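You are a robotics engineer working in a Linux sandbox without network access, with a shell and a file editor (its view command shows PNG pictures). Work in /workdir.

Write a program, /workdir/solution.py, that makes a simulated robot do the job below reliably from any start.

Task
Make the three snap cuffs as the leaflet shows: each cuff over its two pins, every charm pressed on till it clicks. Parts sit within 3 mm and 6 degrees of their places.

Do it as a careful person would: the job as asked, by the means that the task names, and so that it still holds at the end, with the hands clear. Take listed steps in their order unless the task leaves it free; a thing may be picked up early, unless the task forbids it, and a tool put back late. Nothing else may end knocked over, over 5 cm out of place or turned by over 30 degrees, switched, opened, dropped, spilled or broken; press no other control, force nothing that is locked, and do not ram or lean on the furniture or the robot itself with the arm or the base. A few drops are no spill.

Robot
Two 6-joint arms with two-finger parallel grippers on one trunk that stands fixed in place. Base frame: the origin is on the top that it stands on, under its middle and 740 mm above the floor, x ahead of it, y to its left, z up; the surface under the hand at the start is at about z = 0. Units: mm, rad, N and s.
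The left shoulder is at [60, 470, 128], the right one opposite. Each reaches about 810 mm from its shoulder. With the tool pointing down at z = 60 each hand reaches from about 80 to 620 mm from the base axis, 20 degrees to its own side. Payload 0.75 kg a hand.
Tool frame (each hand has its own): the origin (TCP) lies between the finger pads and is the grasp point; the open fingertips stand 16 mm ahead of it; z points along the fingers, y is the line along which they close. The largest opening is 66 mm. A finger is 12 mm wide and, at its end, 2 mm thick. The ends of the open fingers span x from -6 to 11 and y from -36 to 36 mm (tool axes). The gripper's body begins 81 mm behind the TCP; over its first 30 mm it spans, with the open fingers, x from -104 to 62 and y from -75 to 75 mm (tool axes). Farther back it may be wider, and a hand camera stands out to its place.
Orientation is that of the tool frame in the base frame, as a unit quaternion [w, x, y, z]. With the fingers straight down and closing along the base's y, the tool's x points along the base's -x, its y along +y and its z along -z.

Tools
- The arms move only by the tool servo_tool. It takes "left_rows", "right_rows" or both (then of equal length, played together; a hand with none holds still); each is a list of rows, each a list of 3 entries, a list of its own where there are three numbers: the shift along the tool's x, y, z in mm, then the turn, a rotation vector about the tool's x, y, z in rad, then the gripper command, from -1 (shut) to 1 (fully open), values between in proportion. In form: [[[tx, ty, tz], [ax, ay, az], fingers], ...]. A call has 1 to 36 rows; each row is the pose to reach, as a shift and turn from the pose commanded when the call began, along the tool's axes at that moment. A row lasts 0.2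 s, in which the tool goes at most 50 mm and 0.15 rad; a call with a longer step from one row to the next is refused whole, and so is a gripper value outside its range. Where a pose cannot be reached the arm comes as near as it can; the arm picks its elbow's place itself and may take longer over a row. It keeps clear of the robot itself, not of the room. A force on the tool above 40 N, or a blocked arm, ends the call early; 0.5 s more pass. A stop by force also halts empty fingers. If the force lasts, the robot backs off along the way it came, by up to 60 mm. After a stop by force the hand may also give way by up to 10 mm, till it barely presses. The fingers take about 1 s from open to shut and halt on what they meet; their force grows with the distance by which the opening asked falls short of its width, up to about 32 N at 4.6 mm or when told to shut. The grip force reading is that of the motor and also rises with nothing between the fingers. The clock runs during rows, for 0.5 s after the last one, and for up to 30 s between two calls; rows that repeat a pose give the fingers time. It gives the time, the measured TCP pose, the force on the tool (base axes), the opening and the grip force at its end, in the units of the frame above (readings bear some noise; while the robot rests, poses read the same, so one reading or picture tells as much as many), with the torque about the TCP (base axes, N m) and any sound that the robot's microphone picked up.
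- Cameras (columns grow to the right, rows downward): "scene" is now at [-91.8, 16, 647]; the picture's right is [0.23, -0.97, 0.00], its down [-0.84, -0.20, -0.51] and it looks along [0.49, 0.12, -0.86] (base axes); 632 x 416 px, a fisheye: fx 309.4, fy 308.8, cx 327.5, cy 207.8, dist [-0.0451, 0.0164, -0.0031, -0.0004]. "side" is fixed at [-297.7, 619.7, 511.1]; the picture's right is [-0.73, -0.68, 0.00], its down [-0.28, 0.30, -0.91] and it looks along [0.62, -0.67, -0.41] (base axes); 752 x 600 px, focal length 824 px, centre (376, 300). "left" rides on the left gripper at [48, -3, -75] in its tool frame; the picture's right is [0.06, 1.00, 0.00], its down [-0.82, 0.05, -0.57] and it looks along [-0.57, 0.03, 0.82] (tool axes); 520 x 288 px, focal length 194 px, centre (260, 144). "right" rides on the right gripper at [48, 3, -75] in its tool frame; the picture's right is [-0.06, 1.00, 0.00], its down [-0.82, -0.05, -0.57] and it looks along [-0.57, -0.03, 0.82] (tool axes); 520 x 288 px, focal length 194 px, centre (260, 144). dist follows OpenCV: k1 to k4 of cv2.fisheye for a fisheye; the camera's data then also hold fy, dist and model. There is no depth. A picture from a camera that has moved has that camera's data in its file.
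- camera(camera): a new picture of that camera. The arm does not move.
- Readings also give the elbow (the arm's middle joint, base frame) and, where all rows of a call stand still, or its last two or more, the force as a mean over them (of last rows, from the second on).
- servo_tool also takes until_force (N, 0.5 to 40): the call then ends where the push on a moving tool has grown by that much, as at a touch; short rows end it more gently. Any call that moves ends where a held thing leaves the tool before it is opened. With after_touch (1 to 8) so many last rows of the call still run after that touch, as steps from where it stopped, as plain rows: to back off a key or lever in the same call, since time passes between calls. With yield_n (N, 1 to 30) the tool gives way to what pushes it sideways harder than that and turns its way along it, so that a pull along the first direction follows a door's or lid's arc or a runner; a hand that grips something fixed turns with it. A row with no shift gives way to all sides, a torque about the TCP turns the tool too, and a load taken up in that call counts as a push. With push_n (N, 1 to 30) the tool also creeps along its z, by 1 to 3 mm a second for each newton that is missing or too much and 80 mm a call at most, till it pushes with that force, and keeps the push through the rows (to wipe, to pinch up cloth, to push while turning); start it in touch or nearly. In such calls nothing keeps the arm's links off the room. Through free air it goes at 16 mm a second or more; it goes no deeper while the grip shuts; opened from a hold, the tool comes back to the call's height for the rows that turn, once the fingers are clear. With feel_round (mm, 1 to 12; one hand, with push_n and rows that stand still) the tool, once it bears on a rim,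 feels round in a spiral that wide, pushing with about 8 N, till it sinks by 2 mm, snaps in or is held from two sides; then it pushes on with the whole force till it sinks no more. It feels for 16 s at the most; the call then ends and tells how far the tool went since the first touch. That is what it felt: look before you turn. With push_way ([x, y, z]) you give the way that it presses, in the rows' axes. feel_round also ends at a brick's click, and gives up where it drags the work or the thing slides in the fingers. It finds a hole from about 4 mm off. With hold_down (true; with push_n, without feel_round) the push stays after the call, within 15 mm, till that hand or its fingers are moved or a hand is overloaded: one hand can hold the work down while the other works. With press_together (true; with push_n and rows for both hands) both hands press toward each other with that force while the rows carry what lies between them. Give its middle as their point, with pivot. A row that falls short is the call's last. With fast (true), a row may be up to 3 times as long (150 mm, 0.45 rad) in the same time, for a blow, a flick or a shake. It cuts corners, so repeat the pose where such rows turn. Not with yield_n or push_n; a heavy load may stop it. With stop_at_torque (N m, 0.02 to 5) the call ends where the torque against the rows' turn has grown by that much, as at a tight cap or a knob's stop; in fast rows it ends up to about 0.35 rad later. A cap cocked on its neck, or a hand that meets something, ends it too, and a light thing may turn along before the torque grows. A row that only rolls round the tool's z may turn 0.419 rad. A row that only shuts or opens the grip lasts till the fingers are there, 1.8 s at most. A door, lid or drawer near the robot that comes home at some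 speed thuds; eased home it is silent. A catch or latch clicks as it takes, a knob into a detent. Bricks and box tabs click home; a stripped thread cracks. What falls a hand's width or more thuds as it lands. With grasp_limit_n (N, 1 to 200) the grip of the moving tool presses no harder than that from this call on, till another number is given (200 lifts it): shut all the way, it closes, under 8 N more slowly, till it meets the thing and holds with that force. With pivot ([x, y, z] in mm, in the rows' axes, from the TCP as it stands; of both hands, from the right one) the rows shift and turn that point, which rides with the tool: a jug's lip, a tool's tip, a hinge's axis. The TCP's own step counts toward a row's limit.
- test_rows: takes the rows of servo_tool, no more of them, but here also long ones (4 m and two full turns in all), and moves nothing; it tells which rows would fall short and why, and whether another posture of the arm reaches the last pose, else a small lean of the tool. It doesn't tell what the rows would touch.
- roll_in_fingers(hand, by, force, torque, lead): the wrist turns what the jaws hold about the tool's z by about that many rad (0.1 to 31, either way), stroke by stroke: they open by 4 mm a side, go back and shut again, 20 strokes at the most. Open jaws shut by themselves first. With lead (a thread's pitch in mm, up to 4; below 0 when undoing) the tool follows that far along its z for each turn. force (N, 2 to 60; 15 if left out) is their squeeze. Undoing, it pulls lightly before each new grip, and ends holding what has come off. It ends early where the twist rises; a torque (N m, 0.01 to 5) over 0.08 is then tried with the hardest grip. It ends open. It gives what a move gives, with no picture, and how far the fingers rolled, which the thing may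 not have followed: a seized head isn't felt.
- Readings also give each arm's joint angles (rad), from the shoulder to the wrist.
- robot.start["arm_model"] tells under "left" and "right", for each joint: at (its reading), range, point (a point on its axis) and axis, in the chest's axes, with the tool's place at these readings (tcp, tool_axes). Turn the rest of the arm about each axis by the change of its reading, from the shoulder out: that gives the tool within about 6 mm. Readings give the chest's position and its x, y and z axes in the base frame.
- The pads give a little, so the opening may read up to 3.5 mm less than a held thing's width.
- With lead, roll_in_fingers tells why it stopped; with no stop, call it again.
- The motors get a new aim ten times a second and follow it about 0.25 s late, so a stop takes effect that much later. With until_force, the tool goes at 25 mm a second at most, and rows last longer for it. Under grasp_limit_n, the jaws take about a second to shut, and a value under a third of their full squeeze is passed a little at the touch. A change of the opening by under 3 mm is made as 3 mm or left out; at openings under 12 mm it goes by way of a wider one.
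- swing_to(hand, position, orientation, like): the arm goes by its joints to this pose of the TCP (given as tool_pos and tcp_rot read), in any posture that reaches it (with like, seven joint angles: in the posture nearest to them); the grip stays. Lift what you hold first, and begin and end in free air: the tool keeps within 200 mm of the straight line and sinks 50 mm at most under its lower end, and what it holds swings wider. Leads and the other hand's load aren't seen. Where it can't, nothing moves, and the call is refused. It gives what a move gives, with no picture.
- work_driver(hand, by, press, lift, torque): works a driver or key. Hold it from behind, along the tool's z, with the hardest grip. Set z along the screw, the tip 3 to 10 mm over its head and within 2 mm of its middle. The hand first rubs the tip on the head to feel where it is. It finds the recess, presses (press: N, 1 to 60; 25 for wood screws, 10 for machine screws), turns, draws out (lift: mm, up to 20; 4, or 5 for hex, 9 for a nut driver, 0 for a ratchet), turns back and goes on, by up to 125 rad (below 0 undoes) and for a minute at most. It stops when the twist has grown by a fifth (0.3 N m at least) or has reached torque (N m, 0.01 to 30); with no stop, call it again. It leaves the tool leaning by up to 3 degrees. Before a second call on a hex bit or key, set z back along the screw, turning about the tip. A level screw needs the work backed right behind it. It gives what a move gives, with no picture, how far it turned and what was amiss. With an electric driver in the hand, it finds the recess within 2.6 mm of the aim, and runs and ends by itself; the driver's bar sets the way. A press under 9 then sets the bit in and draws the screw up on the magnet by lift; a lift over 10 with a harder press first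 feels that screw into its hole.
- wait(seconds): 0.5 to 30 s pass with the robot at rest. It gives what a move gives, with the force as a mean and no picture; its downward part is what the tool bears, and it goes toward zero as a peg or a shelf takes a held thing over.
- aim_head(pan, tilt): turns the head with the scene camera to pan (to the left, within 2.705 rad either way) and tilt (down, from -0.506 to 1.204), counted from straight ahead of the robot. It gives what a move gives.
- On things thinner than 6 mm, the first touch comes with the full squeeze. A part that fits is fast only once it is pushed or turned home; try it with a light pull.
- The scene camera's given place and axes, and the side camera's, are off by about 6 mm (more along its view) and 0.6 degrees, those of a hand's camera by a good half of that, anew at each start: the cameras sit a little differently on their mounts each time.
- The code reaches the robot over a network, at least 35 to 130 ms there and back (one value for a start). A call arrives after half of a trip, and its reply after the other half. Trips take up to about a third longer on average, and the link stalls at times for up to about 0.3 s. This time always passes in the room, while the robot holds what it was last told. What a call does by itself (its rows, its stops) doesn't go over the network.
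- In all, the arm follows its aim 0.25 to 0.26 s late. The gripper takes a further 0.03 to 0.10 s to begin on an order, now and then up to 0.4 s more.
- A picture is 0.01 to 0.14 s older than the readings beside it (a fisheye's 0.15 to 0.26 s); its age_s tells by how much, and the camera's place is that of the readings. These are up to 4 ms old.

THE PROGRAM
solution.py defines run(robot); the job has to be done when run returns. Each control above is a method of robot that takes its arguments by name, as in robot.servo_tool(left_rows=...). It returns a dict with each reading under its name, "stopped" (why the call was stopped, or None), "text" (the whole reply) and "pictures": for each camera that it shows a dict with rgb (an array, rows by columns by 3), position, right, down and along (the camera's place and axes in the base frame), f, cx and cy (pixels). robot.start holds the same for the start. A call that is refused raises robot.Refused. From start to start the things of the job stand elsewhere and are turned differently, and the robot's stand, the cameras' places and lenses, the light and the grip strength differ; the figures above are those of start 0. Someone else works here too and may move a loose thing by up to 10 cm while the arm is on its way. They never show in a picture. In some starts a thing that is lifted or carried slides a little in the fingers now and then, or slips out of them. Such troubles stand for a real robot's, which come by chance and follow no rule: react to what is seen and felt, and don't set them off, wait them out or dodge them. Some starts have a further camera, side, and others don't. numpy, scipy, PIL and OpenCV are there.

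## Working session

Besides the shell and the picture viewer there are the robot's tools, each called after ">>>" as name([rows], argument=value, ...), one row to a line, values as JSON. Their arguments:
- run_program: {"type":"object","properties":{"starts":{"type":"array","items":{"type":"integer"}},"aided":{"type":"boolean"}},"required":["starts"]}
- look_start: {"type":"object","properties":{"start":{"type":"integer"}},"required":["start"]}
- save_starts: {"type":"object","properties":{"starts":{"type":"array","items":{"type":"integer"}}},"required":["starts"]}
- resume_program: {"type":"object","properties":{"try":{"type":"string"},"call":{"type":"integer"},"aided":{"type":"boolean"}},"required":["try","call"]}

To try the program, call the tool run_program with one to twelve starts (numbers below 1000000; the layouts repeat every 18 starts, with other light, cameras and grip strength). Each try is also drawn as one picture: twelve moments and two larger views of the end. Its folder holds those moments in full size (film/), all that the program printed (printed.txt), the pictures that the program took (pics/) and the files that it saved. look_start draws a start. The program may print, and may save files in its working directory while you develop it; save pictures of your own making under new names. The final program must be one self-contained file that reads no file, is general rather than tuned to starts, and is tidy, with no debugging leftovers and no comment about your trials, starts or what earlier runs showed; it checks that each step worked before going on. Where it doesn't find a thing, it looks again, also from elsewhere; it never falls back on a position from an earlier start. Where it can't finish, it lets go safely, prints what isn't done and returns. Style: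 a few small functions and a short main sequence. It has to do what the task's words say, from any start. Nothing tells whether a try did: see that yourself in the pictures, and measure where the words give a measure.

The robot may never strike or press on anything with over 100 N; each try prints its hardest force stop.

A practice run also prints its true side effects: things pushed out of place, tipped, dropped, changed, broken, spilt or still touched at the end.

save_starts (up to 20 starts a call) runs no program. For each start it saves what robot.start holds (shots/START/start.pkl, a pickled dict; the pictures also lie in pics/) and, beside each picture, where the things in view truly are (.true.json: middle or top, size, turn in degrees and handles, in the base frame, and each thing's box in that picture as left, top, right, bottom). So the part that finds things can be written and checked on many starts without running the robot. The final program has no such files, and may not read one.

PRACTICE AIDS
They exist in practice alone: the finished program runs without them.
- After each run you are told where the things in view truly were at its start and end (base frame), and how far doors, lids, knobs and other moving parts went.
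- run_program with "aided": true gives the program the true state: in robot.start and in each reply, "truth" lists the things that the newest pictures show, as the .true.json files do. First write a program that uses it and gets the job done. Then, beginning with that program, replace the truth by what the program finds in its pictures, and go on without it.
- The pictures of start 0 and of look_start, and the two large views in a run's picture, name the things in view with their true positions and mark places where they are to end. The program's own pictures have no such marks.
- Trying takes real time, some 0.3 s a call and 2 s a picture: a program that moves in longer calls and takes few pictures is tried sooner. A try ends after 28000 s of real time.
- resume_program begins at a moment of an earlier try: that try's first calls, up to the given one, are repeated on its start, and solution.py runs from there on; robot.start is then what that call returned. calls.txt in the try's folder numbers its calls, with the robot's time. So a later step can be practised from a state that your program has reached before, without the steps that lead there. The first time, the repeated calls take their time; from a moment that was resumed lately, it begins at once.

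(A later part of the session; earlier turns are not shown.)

```bash
cd /workdir; sed -n 1,420p solution.py
```

```text
"""Make three snap cuffs: lay each cuff over its pins on the jig, then press its charms on in the leaflet's order.

The head camera gives a rough map of the table. Each hand learns its arm's errors from the jig, and
measures every cuff, charm and socket with its own camera just before it touches them.
"""
import contextlib
import itertools

import cv2
import numpy as np
from numpy.linalg import inv, norm
from scipy.optimize import least_squares
from scipy.spatial.transform import Rotation

# ---------------------------------------------------------------- geometry (mm, rad)

def rot(v):
    return Rotation.from_rotvec(v).as_matrix()


def rotvec(R):
    return Rotation.from_matrix(R[:3, :3]).as_rotvec()


def unit(v):
    return np.asarray(v, float) / (norm(v, axis=-1, keepdims=True) + 1e-12)


def wrapped(angle):
    return (angle + np.pi) % (2 * np.pi) - np.pi


def pose(p=(0, 0, 0), R=np.eye(3)):
    T = np.eye(4)
    T[:3, :3], T[:3, 3] = R[:3, :3], p
    return T


def nudge(x):
    return pose(x[:3], rot(x[3:6]))


def apply(T, X):
    return np.asarray(X, float) @ T[:3, :3].T + T[:3, 3]


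def shifted(T, d):
    return pose(T[:3, 3] + d, T)


def gap(A, B):
    """Shift and turn from pose A to pose B, in base axes."""
    return np.r_[B[:3, 3] - A[:3, 3], rotvec(B[:3, :3] @ A[:3, :3].T)]


def heading(T):
    return np.arctan2(T[1, 0], T[0, 0])


def downward(yaw, lean=0.0):
    """Fingers down, turned by yaw about the vertical and leaning toward the camera's side (degrees)."""
    return rot([0, 0, np.radians(yaw)]) @ rot([0, np.radians(lean), 0]) @ np.diag([-1.0, 1, -1])


UP = np.array([0, 0, 1.0])
TIP = pose([3, 0, 16])
JOINTS = [0, 1, 3, 4, 5, 6]


# ---------------------------------------------------------------- pictures and outline fitting

def sample(image, uv):
    flat = uv.reshape(-1, uv.shape[-2], 2).astype("f4")
    values = cv2.remap(image, flat, None, cv2.INTER_LINEAR, borderMode=cv2.BORDER_REPLICATE)
    return values.reshape(uv.shape[:-1] + image.shape[2:])


def toned(colours):
    """Log colours in which shadows count for less."""
    light = colours.mean(-1, keepdims=True)
    return 0.6 * light + 1.5 * (colours - light)


def camera_pose(picture):
    return pose(picture["position"], np.transpose([picture[k] for k in ("right", "down", "along")]))


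class View:
    """A picture as logs of red, green, blue and their maximum, the camera's pose, and the part that the fingers leave free."""

    def __init__(self, picture, camera):
        self.picture, self.camera = picture, camera
        self.image = np.log(np.dstack([picture["rgb"], picture["rgb"].max(-1)]).astype("f4") + 25)
        self.free = np.pad(np.ones(np.subtract(self.image.shape[:2], 6), "f4"), 3)
        down, right = np.gradient(self.image[..., :3], axis=(0, 1))
        self.grain = cv2.GaussianBlur(np.stack([right * right, right * down, down * down], -1).sum(2), (0, 0), 0.7)

    def project(self, X):
        p, c = self.picture, apply(inv(self.camera), X)
        uv = c[..., :2] / np.maximum(c[..., 2:], 1)
        if "dist" in p:
            angle = np.arctan(norm(uv, axis=-1, keepdims=True))
            uv = unit(uv) * angle * (1 + sum(k * angle ** (2 * i + 2) for i, k in enumerate(p["dist"])))
        return uv * [p["f"], p.get("fy", p["f"])] + [p["cx"] - 0.5, p["cy"] - 0.5]

    def hide(self, X):
        cv2.fillPoly(self.free, [self.project(X).round().astype("i4")], 0)
        cv2.polylines(self.free, [self.project(X).round().astype("i4")], True, 0, 7)

    def contrast(self, uv, normal, tint, width=1.5):
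        return ((sample(self.image, uv - width * normal) - sample(self.image, uv + width * normal)) * tint).sum(-1)

    def edginess(self, uv, normal):
        """How clearly an edge of any kind runs across each normal, up to 1."""
        grain, (x, y) = sample(self.grain, uv), normal.T
        across, along = (np.sqrt(abs((grain * np.c_[a * a, 2 * a * b, b * b]).sum(-1))) for a, b in ((x, y), (y, -x)))
        return np.tanh((across - 1.5 * along) / 0.06) * sample(self.free, uv)

    def edges(self, uv, normal, tint, reach):
        """Offset of the nearest strong fall of each tint along each normal, and its weight."""
        s = np.arange(-reach - 1.5, reach + 1.6, 0.5)
        profile = (sample(self.image, uv[:, None] + s[:, None] * normal[:, None]) * tint[:, None]).sum(-1)
        fall, s = np.maximum(profile[:, :-3] - profile[:, 3:], 0), s[:-3] + 0.75
        best = np.argmax(fall * np.exp(-0.5 * (s / (1.2 * reach)) ** 2), 1)
        peak = fall[np.arange(len(best)), best]
        w = np.maximum(fall - 0.6 * peak[:, None], 0) * (abs(s - s[best, None]) < 2.1) + 1e-9
        return w @ s / w.sum(1), np.minimum(peak / 0.1, 1) * (sample(self.free, uv) > 0.99)


def line(a, b, count):
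    """Edge points, each with a second point just ahead of it; the inside lies to their right."""
    points = np.linspace(a, b, 2 * count + 1)[1::2]
    return np.stack([points, points + 0.1 * unit(np.subtract(b, a))], 1)


def rectangle(x, half_x, half_y, z, step):
    corners = np.array([[x - half_x, half_y, z], [x + half_x, half_y, z], [x + half_x, -half_y, z], [x - half_x, -half_y, z]])
    return np.concatenate([line(a, b, max(4, int(norm(b - a) / step))) for a, b in zip(corners, np.roll(corners, -1, 0))])


def circle(x, radius, z, count):
    a = -(np.arange(count)[:, None] + [0, 0.01]) * 2 * np.pi / count
    return np.stack([x + radius * np.cos(a), radius * np.sin(a), z + 0 * a], -1)


def normals(uv):
    return unit(uv[:, 1] - uv[:, 0])[:, ::-1] * [1, -1]


def fit(outline, measure, sigma, reaches, x=None):
    """Robustly fit the parameters of outline(x) to edges; gives x, its information and the misses."""
    sigma = np.asarray(sigma, float)
    x, prior = np.zeros(len(sigma)) if x is None else x, np.diag(sigma ** -2)
    for reach in reaches:
        uv = outline(x)
        normal = normals(uv)
        offset, weight = measure(uv[:, 0], normal, reach)
        J = np.stack([((outline(x + e) - uv)[:, 0] * normal).sum(1) / e.sum() for e in np.diag(sigma / 1000)], 1)
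        step = np.zeros(len(x))
        for _ in range(6):
            weighted = J.T * 4 * weight / (1 + ((offset - J @ step) / max(0.5, reach / 4)) ** 2)
            step = np.linalg.solve(weighted @ J + prior, weighted @ offset - prior @ x)
        x = x + step
    return x, weighted @ J, (abs(offset - J @ step) < 0.8) & (weight > 0.4)


def locate(view, model, guess, sigma, search, halo=0.01):
    """Pose of a model (edge points, tints) near a guess, its information, and the share of edges that agree."""
    points, tint = model
    ahead = apply(inv(view.camera) @ guess, points)[:, 0, 2] > 40
    points, tint = points[ahead], tint[ahead]

    def outline(x):
        uv = view.project(apply(guess @ nudge(x), points))
        return uv + x[6] * normals(uv)[:, None]

    uv, sigma = outline(np.zeros(7)), np.r_[sigma, halo]
    normal, middle, best = normals(uv), view.project(guess[:3, 3]), []
    steps = np.arange(-search, search + 1, 2.0)
    shifts = np.stack(np.meshgrid(steps, steps), -1).reshape(-1, 1, 2)
    for turn, scale in itertools.product(*(((-0.06, -0.03, 0, 0.03, 0.06),) * 2 if search > 16 else ((0,), (0,)))):
        moved = (uv[:, 0] - middle) @ rot(turn * UP)[:2, :2] * (1 + scale) + middle + shifts
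        score = (np.clip(view.contrast(moved, normal, tint, 2), -0.2, 0.2) * sample(view.free, moved)).sum(1)
        best.append((score.max(), moved[score.argmax()]))
    found = max(best, key=lambda b: b[0])[1]
    x = fit(outline, lambda p, n, _: (((found - p) * n).sum(1), 0.02 * sample(view.free, found)), sigma, (20, 20))[0]
    x, information, agree = fit(outline, lambda p, n, r: view.edges(p, n, tint, r), sigma, (6, 4, 3, 2, 2), x)
    return guess @ nudge(x), information[:6, :6], agree.sum() / max(sample(view.free, outline(x)[:, 0]).sum(), 20)


def tinted(*parts):
    return np.concatenate([p for p, _ in parts]), np.concatenate([np.tile(t, (len(p), 1)) for p, t in parts])


# ---------------------------------------------------------------- the things

CUFFS = {"brown": (46, ("teal", "yellow", "teal")),
         "black": (0, ("red", "white", "white", "red")),
         "beige": (-46, ("purple", "green", "purple"))}
WOOD, PALE, COOL = (1.3, 0.3, -0.9, 0), (0.4, 0.7, 0.4, 0), (-1, 0, 1, 0)
DARK, BRIGHT = (-0.33, -0.33, -0.33, 0), (0, 0, 0, 1)
RING_TINT = {"brown": (-0.5, 0, 1, 0), "black": BRIGHT, "beige": (-1.3, -0.3, 1.4, 0)}
LEATHER = {"brown": (-0.1, -0.45, -0.65), "black": (-0.8, -0.8, -0.7), "beige": (0.7, 0.52, 0.2)}
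FINGER = np.concatenate([line([7.9, 7.9, -14], [5.3, 2.6, -1.4], 10), line([3.5, 0, 0], [-3.3, 0, 0], 5),
                         line([-5.3, 0.15, -1.5], [-15.5, 3.06, -30], 14)])
FINGER_SHADOW = np.array([[-26, 6, -60], [-4.8, 0, 0], [5, 0, 0], [5, 2, 0], [13.8, 19.7, -42], [13.8, 80, -42], [-43, 80, -60], [-43, 6, -60]])


def sockets(colour):
    count = len(CUFFS[colour][1])
    return 34 * (np.arange(count) - (count - 1) / 2)


def seat(jig, colour):
    """Pose of a cuff on its pins; a cuff's frame has x along it and its origin under its middle."""
    return jig @ pose([CUFFS[colour][0], 0, 20], rot(UP * np.pi / 2))


def jig_model():
    ridges = [(rectangle(x, 9, 104, 20, 8), PALE) for x, _ in CUFFS.values()]
    return tinted((rectangle(0, 70, 115, 12, 4), WOOD), *ridges)


def box(u, v, half_u, half_v):
    return np.clip(0.5 - np.maximum(abs(u) - half_u, abs(v) - half_v) / 2, 0, 1)


class Map:
    """The table from above, in cells of 2 mm, with colours relative to the bare table."""

    def __init__(self, view, z):
        self.x, self.y = np.mgrid[-60:640:2, -560:400:2]
        image = sample(view.image, view.project(np.stack([self.x, self.y, z + 0 * self.x], -1)))[..., :3]
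        self.image = image - np.median(image[70:260], (0, 1))

    def distance(self, point):
        return np.hypot(self.x - point[0], self.y - point[1])

    def match(self, cues, turns, size=140):
        """Best place for a set of cues, each a map of likeness and a template that it should fill."""
        x, y = np.mgrid[-size:size + 1:2, -size:size + 1:2]
        best = []
        for a in np.radians(turns):
            score = 1
            for likeness, template in cues:
                kernel = template(x * np.cos(a) + y * np.sin(a), y * np.cos(a) - x * np.sin(a)).astype("f4")
                kernel /= kernel[kernel > 0].sum()
                score = score * cv2.filter2D(likeness.astype("f4"), -1, kernel, borderType=cv2.BORDER_CONSTANT).clip(0)
            best.append((score.max(), self.x.flat[score.argmax()], self.y.flat[score.argmax()], a))
        score, x, y, a = max(best)
        return pose([x, y, 0], rot(a * UP)), score ** (1 / len(cues))

    def find_jig(self):
        wood = np.clip((self.image[..., 0] - self.image[..., 2]) / 0.35, 0, 1)
        return self.match([(wood, lambda u, v: 3 * box(u, v, 70, 115) - 2 * box(u, v, 84, 129))], np.arange(-30, 31, 1.5))

    def find_cuff(self, colour):
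        def near_socket(u, v):
            return np.hypot(abs(u[..., None] - sockets(colour)).min(-1), v)

        miss = self.image - LEATHER[colour]
        light = miss.mean(-1)
        leather = np.exp(-(light / 0.6) ** 2 - (norm(miss - light[..., None], axis=-1) / 0.25) ** 2)
        metal = np.clip(1.3 - (self.image[..., 0] - self.image[..., 2]) / 0.3, 0, 1) * np.clip(1.5 + self.image[..., 2] / 0.3, 0, 1)
        return self.match([(leather, lambda u, v: 1.4 * box(u, v, 100, 9) * (near_socket(u, v) > 12) - 0.4 * box(u, v, 112, 20) * (near_socket(u, v) > 12)),
                           (metal, lambda u, v: 1.15 * (near_socket(u, v) < 8) - 0.15 * box(u, v, 100, 8))], np.arange(-90, 90, 2.5))

    def find_leaflet(self, jig):
        """The leaflet's foot edge; its x points into the leaflet."""
        light = cv2.GaussianBlur(self.image.mean(-1), (0, 0), 1)
        rise = np.clip((np.roll(light, -2, 0) - np.roll(light, 2, 0)) / 0.25, -1, 1) * (self.x > jig[0, 3] + 90)
        return self.match([(rise, lambda u, v: box(u, v, 2, 205))], np.arange(-24, 25, 1.0), 210)

    def blobs(self, least):
        """Places, colours and scores of the patches of a charm's size that differ from all that is around them."""
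        core, around = (cv2.GaussianBlur(toned(self.image), (0, 0), blur) for blur in (1.8, 1))
        steps = circle(0, 8, 0, 12)[:, 0, :2].round().astype(int)
        score = np.sort([norm(core - np.roll(around, step, (0, 1)), axis=-1) for step in steps], 0)[:4].mean(0)
        peak = (score == cv2.dilate(score, np.ones((11, 11)))) & (score > least)
        return np.c_[self.x[peak], self.y[peak], np.full(peak.sum(), 12.0)], cv2.GaussianBlur(self.image, (0, 0), 1.5)[peak], score[peak]

    def clutter(self):
        """How far the surroundings of each cell are from bare table."""
        tones = cv2.GaussianBlur(toned(self.image), (0, 0), 1.5)
        edges = norm(np.concatenate(np.gradient(tones, axis=(0, 1)), -1), axis=-1)
        return cv2.dilate(edges + 0.05 * norm(tones, axis=-1), cv2.getStructuringElement(cv2.MORPH_ELLIPSE, (35, 35)))


# ---------------------------------------------------------------- the arms

BODY = np.array([[x, side * y, z] for side in (1, 0, -1) for x, y, z in
                 ((-107, 22, -118), (-95, 22, -108), (59, 75, -97), (-30, 75, -97), (-35, 35, -216), (35, 35, -216))])


class Trouble(Exception):
    """A step did not work."""


class Unreachable(Trouble):
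    """No posture of the arm suits a place."""


class Ungrippable(Trouble):
    """The fingers did not close on a thing as they should."""


class Chain:
    """Kinematics of one arm, from its joint angles to the point between its fingertips."""

    # Errors: six joint offsets, the hand's turn on the wrist, two sags, the arm's place on the map.
    SIGMA = np.array([0.025, 0.015, 0.015, 0.06, 0.03, 0.06, 0.005, 0.005, 0.005, 0.01, 0.01, 12, 12, 0.015])
    SOFTNESS = np.array([3.5, 3.5, 3.5, 12, 12, 12]) * 1e-6  # rad per N mm

    def __init__(self, start, side):
        model, chest = start["arm_model"][side], np.array(start["chest position"])
        self.zero = np.array(model["at"])[JOINTS]
        self.low, self.high = (np.array(model["range"])[JOINTS] + [0.08, -0.08]).T
        self.high[0] = 1.335  # turned farther inward, the arm meets the robot's body
        self.low[4] = 0.4  # a straighter wrist spins its roll joints
        self.points, self.axes = np.array(model["point"])[JOINTS] + chest, unit(np.array(model["axis"])[JOINTS])
        self.tip = pose(model["tcp"] + chest, rot(rotvec(np.array(model["tool_axes"]).T))) @ TIP

    def forward(self, q, errors=None):
        T, axes, points = np.eye(4), [], []
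        if errors is not None:
            q = q + errors[:6] + np.r_[0, errors[9:11] * self.forward(q)[1][2, 1:3] / 500, 0, 0, 0]
            T = pose([errors[11], errors[12] - 300 * errors[13], 0], rot(errors[13] * UP))
        for axis, point, R in zip(self.axes, self.points, rot(self.axes * (q - self.zero)[:, None])):
            axes.append(T[:3, :3] @ axis)
            points.append(apply(T, point))
            T = T @ pose(point - R @ point, R)
        T = T @ self.tip if errors is None else T @ self.tip @ pose(R=rot(errors[6:9]))
        return T, np.vstack([np.cross(axes, T[:3, 3] - points).T, np.transpose(axes)])

    def wrist(self, T):
        return T[:3, 3] - 216 * T[:3, 2] - self.points[0]

    def solve(self, goal, errors=None):
        """Joint angles for a pose, or None if it is out of reach."""
        weight, wrist = np.array([1, 1, 1, 200, 200, 200]), self.wrist(goal)
        waist, way = np.arctan2(wrist[1], wrist[0]), np.sign(self.axes[0, 2])
        q = np.array([way * waist, 0.2, 1.4, 0, 1.4, way * wrapped(waist - np.arctan2(-goal[0, 1], goal[1, 1]))])
        for _ in range(30):
            T, J = self.forward(q, errors)
            miss, J = gap(T, goal) * weight, J * weight[:, None]
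            if norm(miss) < 0.03:
                return wrapped(q)
            step = np.linalg.solve(J.T @ J + 4 * np.eye(6), J.T @ miss)
            q = q + step * min(1, 0.4 / abs(step).max())
        return None


class Hand:
    """One arm. Poses are those of the point between its fingertips, on the map of the table."""

    def __init__(self, robot, side, table):
        self.robot, self.side, self.table, self.chain = robot, side, table, Chain(robot.start, side)
        self.sign = 1 if side == "left" else -1
        self.reply, self.width, self.clicked, self.parked = robot.start, 66.0, False, False
        self.errors, self.sightings = np.zeros(len(Chain.SIGMA)), []
        self.aim, self.doubt = self.read_pose(), 9.0
        self.mount = inv(self.aim) @ camera_pose(robot.start["pictures"][side])

    def read(self, name):
        return np.array(self.reply[f"{self.side}_{name}"])

    def joints(self):
        return self.read("joint angles")[JOINTS]

    def read_pose(self):
        w, x, y, z = self.read("tcp_rot")
        return pose(self.read("tool_pos"), Rotation.from_quat([x, y, z, w]).as_matrix()) @ TIP

    def remainder(self):
        return inv(self.chain.forward(self.joints())[0]) @ self.read_pose()

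    def pose(self):
        return self.chain.forward(self.joints(), self.errors)[0] @ self.remainder()

    def bearing(self, point):
        """The yaw, in degrees, at which the hand points away from its shoulder."""
        x, y, _ = point - self.chain.points[0]
        return np.degrees(np.arctan2(y, x))

    def look(self):
        view = View(self.listen(self.robot.camera(camera=self.side))["pictures"][self.side], self.pose() @ self.mount)
        for side in (1, -1):
            view.hide(apply(self.pose(), (FINGER_SHADOW + [0, self.read("width") / 2, 0]) * [1, side, 1]))
        view.free[250:] = 0
        return view

    def friction(self, q):
        """How far the aim must lie from each joint to hold it, and how much farther to move it."""
        reach = norm(self.chain.wrist(self.chain.forward(q)[0])[:2])
        return np.array([0, 0.0146 - 5.6e-5 * reach, 0, 0, 0, 0]), np.array([2.5, 7 + 0.029 * reach, 6, 2.5, 3.5, 3.5]) * 1e-3

    def rows(self, aims):
        steps = [TIP @ inv(self.aim) @ aim @ inv(TIP) for aim in aims]
        return [[T[:3, 3].tolist(), rotvec(T).tolist(), self.width / 33 - 1] for T in steps]

    def listen(self, reply):
        self.clicked |= any(line.startswith("heard") and "snap" in line for line in reply.get("text", "").splitlines())
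        return reply

    def send(self, aims):
        """Play the aims; tells whether all were played."""
        self.parked = False
        for i in range(0, len(aims), 36):
            self.reply = self.listen(self.robot.servo_tool(**{self.side + "_rows": self.rows(aims[i:i + 36])}))
            self.aim = aims[i:i + 36][-1]
            if self.reply["stopped"] or "out of reach" in self.reply["text"]:
                self.aim, self.doubt = self.chain.forward(self.joints() + self.friction(self.joints())[0])[0], 10.0
                return False
        return True

    def path(self, start, q0, q1, speed):
        """A straight way to the joint angles q1 that turns the hand as the joints do."""
        begin, end = self.chain.forward(q0)[0], self.chain.forward(q1)[0]
        count = int(max(norm(gap(start, end)[:3]) / speed, norm(gap(start, end)[3:]) / 0.1, norm(q1 - q0) / 0.11)) + 1
        return [pose(start[:3, 3] + t * gap(start, end)[:3], rot((1 - t) * gap(begin, start)[3:]) @ self.chain.forward(q0 + t * (q1 - q0))[0][:3, :3])
```

```bash
cd /workdir; sed -n 420,850p solution.py
```

```text
        return [pose(start[:3, 3] + t * gap(start, end)[:3], rot((1 - t) * gap(begin, start)[3:]) @ self.chain.forward(q0 + t * (q1 - q0))[0][:3, :3])
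                for t in np.arange(1, count + 1) / count]

    def joints_for(self, goal):
        q = self.chain.solve(goal @ inv(self.remainder()), self.errors)
        if q is None:
            raise Unreachable(f"the {self.side} hand cannot reach {goal[:3, 3].round()}")
        return q

    def move(self, *goals, speed=35, touching=False):
        """Go through the poses, with the joints' friction allowed for; gives the miss at the last."""
        if self.doubt > 9 and not touching:
            # After a stop the aim is uncertain; a short rise in free air shows where it lies.
            self.doubt = 9
            with contextlib.suppress(Unreachable):
                self.lift(15)
        aims, q, start = [self.aim], self.joints(), self.pose()
        for goal in goals:
            last, q = q, self.joints_for(goal)
            (rest, band), way = self.friction(q), np.clip((q - last) / 0.002, -1, 1)
            aims += self.path(aims[-1], last, q + rest + band * way, speed)
        if self.send(aims[1:] + aims[-1:] * 3 + [self.chain.forward(q + rest)[0]]) and not touching:
            # The commanded pose cannot be read, so each free move refines the estimate of it.
            self.doubt += 0.06 + (norm(gap(start, goals[-1])[:3]) / 300) ** 2
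            self.doubt /= 1 + self.doubt
            self.aim = self.chain.forward(q + rest + self.doubt * (self.joints() - q) * (abs(way) == 1))[0]
        elif not touching and "left the tool" in (self.reply["stopped"] or ""):
            raise Trouble(f"a thing slipped out of the {self.side} hand")
        return gap(self.pose(), goals[-1])

    def settle(self, goal, within=0.6, level=1.5, turn=0.02):
        """Repeat a move until the hand stands right across, in height and in yaw, or is blocked."""
        miss = gap(self.pose(), goal)
        for attempt in range(8):
            if (norm(miss[:2]) < within and abs(miss[2]) < level and abs(miss[5]) < turn) or (attempt > 1 and norm(miss[:3]) > 5):
                break
            self.move(shifted(goal, -UP * miss[2] * (abs(miss[2]) < 0.7 * level)))
            miss = gap(self.pose(), goal)
        return miss

    def descend(self, goal, speed=5):
        """Go gently down to a pose; tells whether nothing was in the way."""
        return self.move(goal, speed=speed, touching=True)[2] > -3.5

    def press(self, most, give):
        """Push straight down, ever harder, until it clicks or the hand has sunk by give; then ease off."""
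        q, height = self.chain.solve(self.aim), self.pose()[2, 3]
        per_newton = -Chain.SOFTNESS * self.chain.forward(self.joints())[1][2]
        for force in np.arange(2.5, 1.5 * most, 2.5):
            if self.clicked or not self.send([self.chain.forward(q + force * per_newton)[0]] * 2):
                break
            if self.read("force")[2] > most or self.pose()[2, 3] < height - give:
                break
        self.move(self.pose(), speed=10, touching=True)

    def grip(self, width):
        self.width = width
        self.send([self.aim] * 3)
        return float(self.read("width"))

    def lift(self, height, speed=15):
        self.move(shifted(self.pose(), UP * height), speed=speed)

    def fits(self, goal):
        """Whether the pose suits the joints and keeps the hand's body clear."""
        if norm(self.chain.wrist(goal)) > 590 or not self.table.clear(apply(goal, BODY)):
            return False
        q = self.chain.solve(goal, self.errors)
        return q is not None and (self.chain.low < q).all() and (q < self.chain.high).all()

    def in_reach(self, goals):
        """Whether the way through the poses is clear of the table's things and, with room to spare, of the robot itself."""
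        aims, q, start = [self.aim], self.joints(), self.pose()
        for goal in goals + [shifted(goals[-1], -8 * UP)]:
            last, q = q, self.chain.solve(goal, self.errors)
            if q is None:
                return False
            between = [pose(start[:3, 3] + t * gap(start, goal)[:3], self.chain.forward(last + t * (q - last), self.errors)[0]) for t in (0.25, 0.5, 0.75)]
            if norm(q - last) > 0.5 and not all(self.table.clear(apply(T, BODY), -8) for T in between):
                return False
            aims, start = aims + self.path(aims[-1], last, q, 35)[::-3][::-1], goal
        return "every row is in reach" in self.listen(self.robot.test_rows(**{self.side + "_rows": self.rows(aims[1:][-36:])}))["text"]

    def travel(self, *goals, height=55):
        """Go up, across and down to the first pose, if all the poses can be reached."""
        up, down = ([shifted(T, UP * (height - T[2, 3]))] * int(T[2, 3] < height - 5) for T in (self.pose(), goals[0]))
        hub = [pose([280, 220 * self.sign, height + 20], T) for T in (self.pose(), goals[0])]
        for way in (up + down, up + hub + down):
            if self.in_reach(way + list(goals)):
                if norm(self.move(*way, goals[0])[:3]) > 20 or self.reply["stopped"]:
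                    raise Trouble(f"the {self.side} hand was stopped on its way")
                return True
        return False

    def park(self):
        goal = pose([300, 470 * self.sign, 260], downward(0))
        if not self.parked and not self.travel(goal, height=90):
            if norm(self.move(shifted(self.pose(), [20, 0, 40]), goal)[:3]) > 60:
                raise Trouble(f"the {self.side} hand could not get out of the way")
        self.parked = True


# ---------------------------------------------------------------- calibration

def calibrate_camera(hand):
    """Find where the camera sits on the hand, from the fingers' outlines at two openings."""
    views, fingers = [], []
    for width in (66, 24):
        finger = FINGER + [0, hand.grip(width) / 2, 0]
        fingers.append(np.concatenate([finger[:, ::-1], finger * [1, -1, 1]]))
        views.append(View(hand.look().picture, hand.mount))
    tint = np.tile(DARK, (len(fingers[0]), 1))

    def outline(x):
        uv = views[0].project(apply(hand.mount @ inv(hand.mount @ nudge(x)), np.concatenate(fingers)))
        return uv + x[6] * normals(uv)[:, None]

    def each(uv, normal):
        return zip(views, np.split(uv, 2), np.split(normal, 2))

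    def score(x):
        uv = outline(x)
        return sum(np.minimum(view.contrast(p, n, tint), 0.15).sum() for view, p, n in each(uv[:, 0], normals(uv)))

    def measure(uv, normal, reach):
        return np.hstack([view.edges(p, n, tint, reach) for view, p, n in each(uv, normal)]) * [[1], [3]]

    across = np.arange(-7.5, 8, 1.5)
    x = max((np.r_[d, 0, 0, 0, 0] for d in itertools.product(across, across, range(-12, 13, 4))), key=score)
    x, _, agree = fit(outline, measure, [3, 3, 5, 0.005, 0.005, 0.005, 0.4], (3, 2, 2, 2), x)
    if agree.mean() > 0.85:
        hand.mount = hand.mount @ nudge(x)
    return agree.mean() > 0.85


def learn(hand, jig, seen, information):
    """Refit the arm's errors, so that all sightings of the jig so far put it in its place."""
    noise = np.diag([0.4, 0.4, 0.4, 0.002, 0.002, 0.002]) ** 2
    weight = np.linalg.cholesky(inv(inv(information + 1e-4 * np.eye(6)) + noise)).T
    hand.sightings.append((hand.joints(), hand.remainder() @ inv(hand.pose()) @ seen, weight))

    def misses(x):
        return np.concatenate([x] + [w @ gap(np.eye(4), inv(jig) @ hand.chain.forward(q, x * Chain.SIGMA)[0] @ T) for q, T, w in hand.sightings])

    hand.errors = least_squares(misses, hand.errors / Chain.SIGMA, loss="soft_l1", f_scale=2, max_nfev=6).x * Chain.SIGMA


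def calibrate(hand, jig):
    """Look at the jig from several sides to learn how far the arm truly is from its readings."""
    postures = ((-5, 110, 140, -90, 10), (30, 50, 110, -50, 10), (-10, 110, 75, -90, 0), (-45, 0, 120, 0, 30),
                (-35, -30, 75, 25, 10), (0, 20, 75, -60, -15), (20, 30, 110, -150, 20))
    mounted = False
    for x, y, z, yaw, lean in postures:
        goal = jig @ pose([x, y * hand.sign, z], downward(yaw * hand.sign, lean))
        if not hand.fits(goal) or not hand.travel(goal, height=0):
            continue
        mounted = mounted or calibrate_camera(hand)
        if mounted:
            if hand.width < 66:
                hand.grip(66)
            seen, information, share = locate(hand.look(), jig_model(), jig, [15, 15, 15, 0.08, 0.08, 0.08], 12 if len(hand.sightings) > 1 else 30)
            if share > 0.6:
                learn(hand, jig, seen, information)
    if len(hand.sightings) < 3:
        raise Trouble(f"the {hand.side} hand could not be calibrated on the jig")


# ---------------------------------------------------------------- seeing charms
# A charm's frame lies in the middle of the bright face that it turns upward, with z out of that face.

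RIM = 9.5
TILTS = [UP] + [rot(a * UP) @ rot([0, 0.5, 0]) @ UP for a in np.arange(8) * np.pi / 4]
HUES = {"red": (2, -1, -1), "yellow": (1.1, 0.9, -2), "green": (-1.3, 2, -0.7), "teal": (-2, 1, 1), "purple": (0.3, -2, 1.7)}


def facing(point, axis):
    turn = np.cross(UP, axis)
    return pose(point, rot(unit(turn) * np.arctan2(norm(turn), axis[2])))


def lying(eye):
    """Axes and outlines of a charm that lies on a face."""
    return [(axis, apply(facing([0, 0, 0], axis), circle(0, RIM, 0, 24))) for axis in TILTS]


def standing(eye):
    """Axes and outlines of a charm that stands on its edge, as seen from the eye."""
    shapes = []
    for a in np.arctan2(eye[1], eye[0]) + np.radians(np.arange(-85, 90, 10)):
        axis = np.array([np.cos(a), np.sin(a), 0])
        ring, side = apply(facing([0, 0, 0], axis), circle(0, RIM, 0, 36)), RIM * unit(np.cross(eye, axis))
        arc = ring[unit(ring[:, 0]) @ unit(np.cross(axis, side)) > 0.4]
        ends = [line(p - axis, p - 5.5 * axis, 5) for p in (side, -side)]
        shapes.append((unit(axis + 0.12 * UP), np.concatenate([arc, arc - 6.5 * axis, *ends])))
    return shapes


def spot(view, point, reach, shapes=lying, least=0.58, step=1.0):
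    """Frames of the charms within reach of a point, taken to be at its height; the nearest comes first."""
    steps = np.arange(-reach, reach + 0.1, step)
    grid = np.stack(np.meshgrid(steps, steps, [0]), -1)[:, :, 0] + point
    axes, outlines = zip(*shapes(view.camera[:3, 3] - point))
    scores = [view.edginess(view.project(grid[..., None, :] + o[:, 0]), normals(view.project(o + point))).mean(-1) for o in outlines]
    score = cv2.GaussianBlur(np.max(scores, 0), (0, 0), 0.6 / step)
    peaks = (score == cv2.dilate(score, np.ones((int(21 / step),) * 2))) & (score > least)
    return sorted((facing(p, axes[i]) for p, i in zip(grid[peaks], np.argmax(scores, 0)[peaks])), key=lambda T: norm(T[:3, 3] - point))


def spot_standing(view, point, reach, step=1.0):
    """Frames of the charms that stand on their edges on plain table; a faint outline counts if a coloured dome shows."""
    def busy(T):
        around = view.project(circle(0, 21, 0, 40)[:, 0] + T[:3, 3])
        return np.percentile(sample(view.grain, around)[:, ::2].sum(1) * sample(view.free, around), 90) > 0.04 ** 2

    def coloured(T):
        around, within = (np.percentile(patch(view, pose(T[:3, 3]), 0, *radii)[1].std(1), 90) for radii in ((19, 21), (2, 4, 6, 8)))
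        return within > around + 0.12

    clear, faint = (spot(view, np.r_[point[:2], RIM], reach, standing, least, step) for least in (0.35, 0.18))
    return [T for T in clear if not busy(T)] or [T for T in faint if coloured(T)]


def fit_rim(views, points, sigma_z, sigma_tilt=0.5):
    """Pose of a rim from views in which it was spotted at these points, and the share of edges that agree."""
    ring, count = circle(0, 1, 0, 36), len(views)
    rays = [unit(p - view.camera[:3, 3]) for view, p in zip(views, points)]
    across = [np.eye(3) - np.outer(r, r) for r in rays] + [np.outer(UP, UP) / sigma_z ** 2]
    middle = np.linalg.solve(sum(across), sum(a @ p for a, p in zip(across, list(points) + [points[-1]])))
    sigma = np.r_[10, 10, sigma_z, sigma_tilt, sigma_tilt, 0.3, np.full(2 * count, 0.7)]

    def outline(x):
        rim = apply(pose(middle + x[:3], rot([x[3], x[4], 0])), ring * (RIM + x[5]))
        return np.concatenate([view.project(rim) + shift for view, shift in zip(views, x[6:].reshape(-1, 2))])

    def attempt(axis, tint):
        def measure(uv, normal, reach):
            parts = zip(views, np.split(uv, count), np.split(normal, count))
            return np.hstack([view.edges(p, n, np.tile(tint, (len(p), 1)), reach) for view, p, n in parts])

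        x = np.r_[0, 0, 0, np.cross(UP, axis)[:2], 0, np.ravel([v.project(p) - v.project(middle) for v, p in zip(views, points)])]
        x, _, agree = fit(outline, measure, sigma, (3, 2, 1.5, 1.5), x)
        uv = outline(x)
        offset, weight = measure(uv[:, 0], normals(uv), 1.5)
        right_size = abs(x[5]) < 1
        return right_size * ((weight / (1 + (offset / 0.5) ** 2)).mean() + 0.25 * (tint is BRIGHT)), x, right_size * agree.mean()

    axes = TILTS[:1] + TILTS[1::2] * (sigma_tilt > 0.1)
    _, x, share = max((attempt(axis, tint) for axis in axes for tint in (BRIGHT, COOL, DARK)), key=lambda a: a[0])
    return pose(middle + x[:3], rot([x[3], x[4], 0])), share


def patch(view, T, z, *radii):
    """Points on circles round a frame's axis, and their colours."""
    points = np.concatenate([circle(0, r, z, 16)[:, 0] for r in radii])
    return points, sample(view.image, view.project(apply(T, points)))[:, :3]


def has_hole(views, T):
    """Whether a face is that of an empty socket, with a darker or warmer middle."""
    steps = [patch(view, T, 0, 4.8)[1] - np.median(patch(view, T, 0, 0.5, 1, 1.5)[1], 0) for view in views]
    return np.median(np.percentile(np.dot(steps, [-1, 0, 2]), 12, axis=1)) > 0.5


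def looks(view, T):
    """The hue of a dome's most vivid part against its rim, and how uneven its middle is, as it is where a stud shows."""
    rim = patch(view, T, 0, 8, 8.5)[1]
    colours = patch(view, T, 2, 2, 4, 5.5, 6.5)[1] - rim[np.argsort(rim.min(1))[-8:]].mean(0)
    hues = colours - colours.mean(1, keepdims=True)
    points, colours = patch(view, T, 2, 1, 2, 3, 4, 5)
    uneven = colours.mean(1) - points @ np.linalg.lstsq(points, colours.mean(1), rcond=None)[0]
    return np.r_[hues[np.argsort(norm(hues, axis=1))[-16:]].mean(0), uneven.std()]


def colour_of(views, T):
    *hue, uneven = np.median([looks(view, T) for view in views], 0)
    if norm(hue) > (0.3 if uneven > 0.04 else 0.09):
        return max(HUES, key=lambda name: unit(HUES[name]) @ hue)
    return "upside down" if uneven > 0.04 else "white"


def crowding(views, places):
    """How unlike plain ground the two fingers' places look."""
    costs = []
    for view in views:
        uv = view.project(places)
        tones = toned(sample(view.image, uv)[..., :3])
        edges = sum(np.maximum(norm(np.diff(tones, axis=axis), axis=-1) - 0.04, 0).mean() for axis in (1, 2))
        if sample(view.free, uv).min() > 0.5:
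            costs.append(10 * edges + max(norm(tones[0].mean((0, 1)) - tones[1].mean((0, 1))) - 0.15, 0))
    return np.mean(costs) if costs else 0.5


def finger_places(point, yaw):
    x, y = np.meshgrid(np.linspace(-6, 6, 9), np.linspace(12.5, 20, 6))
    return apply(pose(point, rot(np.radians(yaw) * UP)), [np.stack([x, side * y, 0 * x], -1) for side in (1, -1)])


# ---------------------------------------------------------------- the table

LEANS = (0, -12, -24, 15, 30, -36, 39, -46)


class Charm:
    """A charm, or a patch of the scene that may be one."""

    def __init__(self, frame, colour=None, views=(), tone=np.zeros(3), doubt=0):
        self.frame, self.point, self.colour, self.views, self.tone, self.doubt = frame, frame[:3, 3], colour, views, tone, doubt

    def unlikeness(self, colour):
        if self.colour is not None:
            return -9 if self.colour == colour else 0 if self.colour in ("upside down", "on edge") else 9
        hue = self.tone - self.tone.mean()
        if colour == "white":
            return self.doubt + norm(hue) - 0.5 * self.tone.mean()
        return self.doubt + norm(np.cross(hue, unit(HUES[colour]))) - hue @ unit(HUES[colour])


class Table:
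    """What has been seen on the table, and the two hands that work on it."""

    def __init__(self, robot):
        self.robot, self.jig, self.leaflet, self.scene = robot, None, None, None
        self.hands = [Hand(robot, side, self) for side in ("right", "left")]
        self.cuffs, self.laid, self.charms, self.blanks, self.socket = {}, [], [], [], np.zeros(3)
        self.variety, self.dice = 0, np.random.default_rng(0)

    def survey(self, pan=0.0):
        """Picture the whole table with both arms out of the way, and list what may be charms."""
        for hand in self.hands:
            hand.park()
        self.robot.aim_head(pan=pan, tilt=1.05)
        self.robot.wait(seconds=0.5)
        picture = self.robot.camera(camera="scene")["pictures"]["scene"]
        self.scene = View(picture, camera_pose(picture))
        top = Map(self.scene, 10)
        jig, score = top.find_jig()
        if self.jig is None:
            if score < 0.6:
                raise Trouble("the jig was not found")
            self.jig, self.leaflet = jig, Map(self.scene, 0).find_leaflet(jig)[0]
        for colour in CUFFS:
            cuff, score = (seat(self.jig, colour), 1) if colour in self.laid else Map(self.scene, 21).find_cuff(colour)
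            self.cuffs.pop(colour, None)
            if score > 0.4:
                self.cuffs[colour] = pose([*cuff[:2, 3], 20 if colour in self.laid else 16], cuff)
        self.charms, tabs, eye = [], apply(self.jig, [[0, 126, 12], [0, -126, 12]]), self.scene.camera[:3, 3]
        for point, tone, score in zip(*top.blobs(0.28)):
            on_cuff = eye + (point - eye) * (eye[2] - 30) / (eye[2] - 10)
            if self.is_free(point) and self.is_free(on_cuff) and all(norm((point - blank)[:2]) > 6 for blank in self.blanks):
                doubt = 2 * max(0.42 - score, 0) + 0.4 * (norm(tabs - point, axis=1).min() < 12 or bool(self.laid) and self.on_jig(point, 10))
                self.charms.append(Charm(pose(point), tone=tone, doubt=doubt))

    def sweep(self):
        """Search the table piece by piece with the hands' cameras; yields each piece with a view that shows it."""
        pieces = np.array([[x, y, RIM] for y in range(-490, 200, 40) for x in range(20, 600, 40) if self.in_bounds([x, y, 0])])
        while len(pieces):
            distances = norm(pieces[:, None] - pieces, axis=-1)
            aim = np.argmax((distances < 130).sum(1))
            shown = distances[aim] == 0
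            try:
                hand = self.approach(pieces[aim], LEANS, lambda R: [pose(pieces[aim], R) @ pose([0, 0, -120])])[0]
                hand.grip(66)
                view = hand.look()
                corners = view.project(pieces[:, None] + circle(0, 30, 0, 8)[:, 0])
                shown |= (norm(pieces - view.camera[:3, 3], axis=1) < 280) & (sample(view.free, corners).min(1) > 0.5)
                yield from ((piece, view) for piece in pieces[shown])
            except Unreachable:
                pass
            pieces = pieces[~shown]

    def in_bounds(self, point):
        """Whether a point is on the open table, in reach."""
        into = apply(inv(self.leaflet), point)
        return (not (into[0] > -12 and abs(into[1]) < 240) and -20 < point[0] < 600 and -530 < point[1] < 200
                and norm(point[:2]) > 65 and norm(np.subtract(point[:2], [60, -470])) > 100)

    def is_free(self, point):
        """Whether a loose charm can lie at the point: in bounds, and on no socket but the one in hand."""
        for colour, cuff in self.cuffs.items():
            x, y, _ = apply(inv(cuff), point)
            if np.hypot(x - sockets(colour), y).min() < (11 if colour in self.laid else 20) and norm((point - self.socket)[:2]) > 12:
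                return False
        return self.in_bounds(point)

    def on_jig(self, points, margin):
        return (abs(apply(inv(self.jig), points)[..., :2]) < np.add([70, 115], margin)).all(-1)

    def height(self, points):
        """Height of the jig and its cuffs under the points."""
        x, y = np.moveaxis(abs(apply(inv(self.jig), points)[..., :2]), -1, 0)
        ridge = (np.minimum(x, abs(x - 46)) < (14 if self.laid else 12)) & (y < 105)
        return np.where(ridge, 26 if self.laid else 20, 12 * self.on_jig(points, 1))

    def clear(self, body, margin=0):
        """Whether points of a hand's body are clear of all that stands on the table."""
        if self.jig is None:
            return True
        into = apply(inv(self.leaflet), body)
        at_leaflet = (into[:, 0] > 0.2 * into[:, 2] - 15 - margin) & (abs(into[:, 1]) < 240)
        return (body[:, 2] > margin + 22 + 20 * self.on_jig(body, 25)).all() and not at_leaflet.any()

    def bare_places(self, hand):
        """Places with nothing around them, the handiest first."""
        top = Map(self.scene, 0)
        cost = 8000 * np.maximum(top.clutter() - 0.025, 0) + top.distance([230, 100 if hand.sign > 0 else -190])
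        for point in [charm.point for charm in self.charms] + self.blanks:
            cost += 500 * (top.distance(point) < 50)
        while cost.min() < 400:
            place = np.array([top.x.flat[cost.argmin()], top.y.flat[cost.argmin()], 0.0])
            cost += 500 * (top.distance(place) < 30)
            if self.in_bounds(place):
                yield place

    def approach(self, point, leans, poses, cost=lambda hand, yaw, lean: 0, hands=None):
        """Take a hand to the first of poses(R), in the handiest orientation R that reaches them all."""
        options = []
        for hand, turn, lean in itertools.product(hands or self.hands, range(-135, 136, 15), leans):
            yaw = hand.bearing(point) + turn
            effort = abs(turn) / 250 + abs(lean) / 80 + 0.3 * hand.parked + norm(point - hand.chain.points[0]) / 500
            options.append((effort + cost(hand, yaw, lean) + self.variety * self.dice.random(), hand, yaw, lean))
        for _, hand, yaw, lean in sorted(options, key=lambda option: option[0]):
            if self.take(hand, poses(downward(yaw, lean))):
                return hand, yaw, lean
        raise Unreachable(f"no hand reaches {point.round()}")

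    def take(self, hand, goals):
        """Take a hand to the first pose, with the other one out of the way, if it reaches them all."""
        if not all(hand.fits(goal) for goal in goals):
            return False
        self.hands[hand is self.hands[0]].park()
        return hand.travel(*goals)
```

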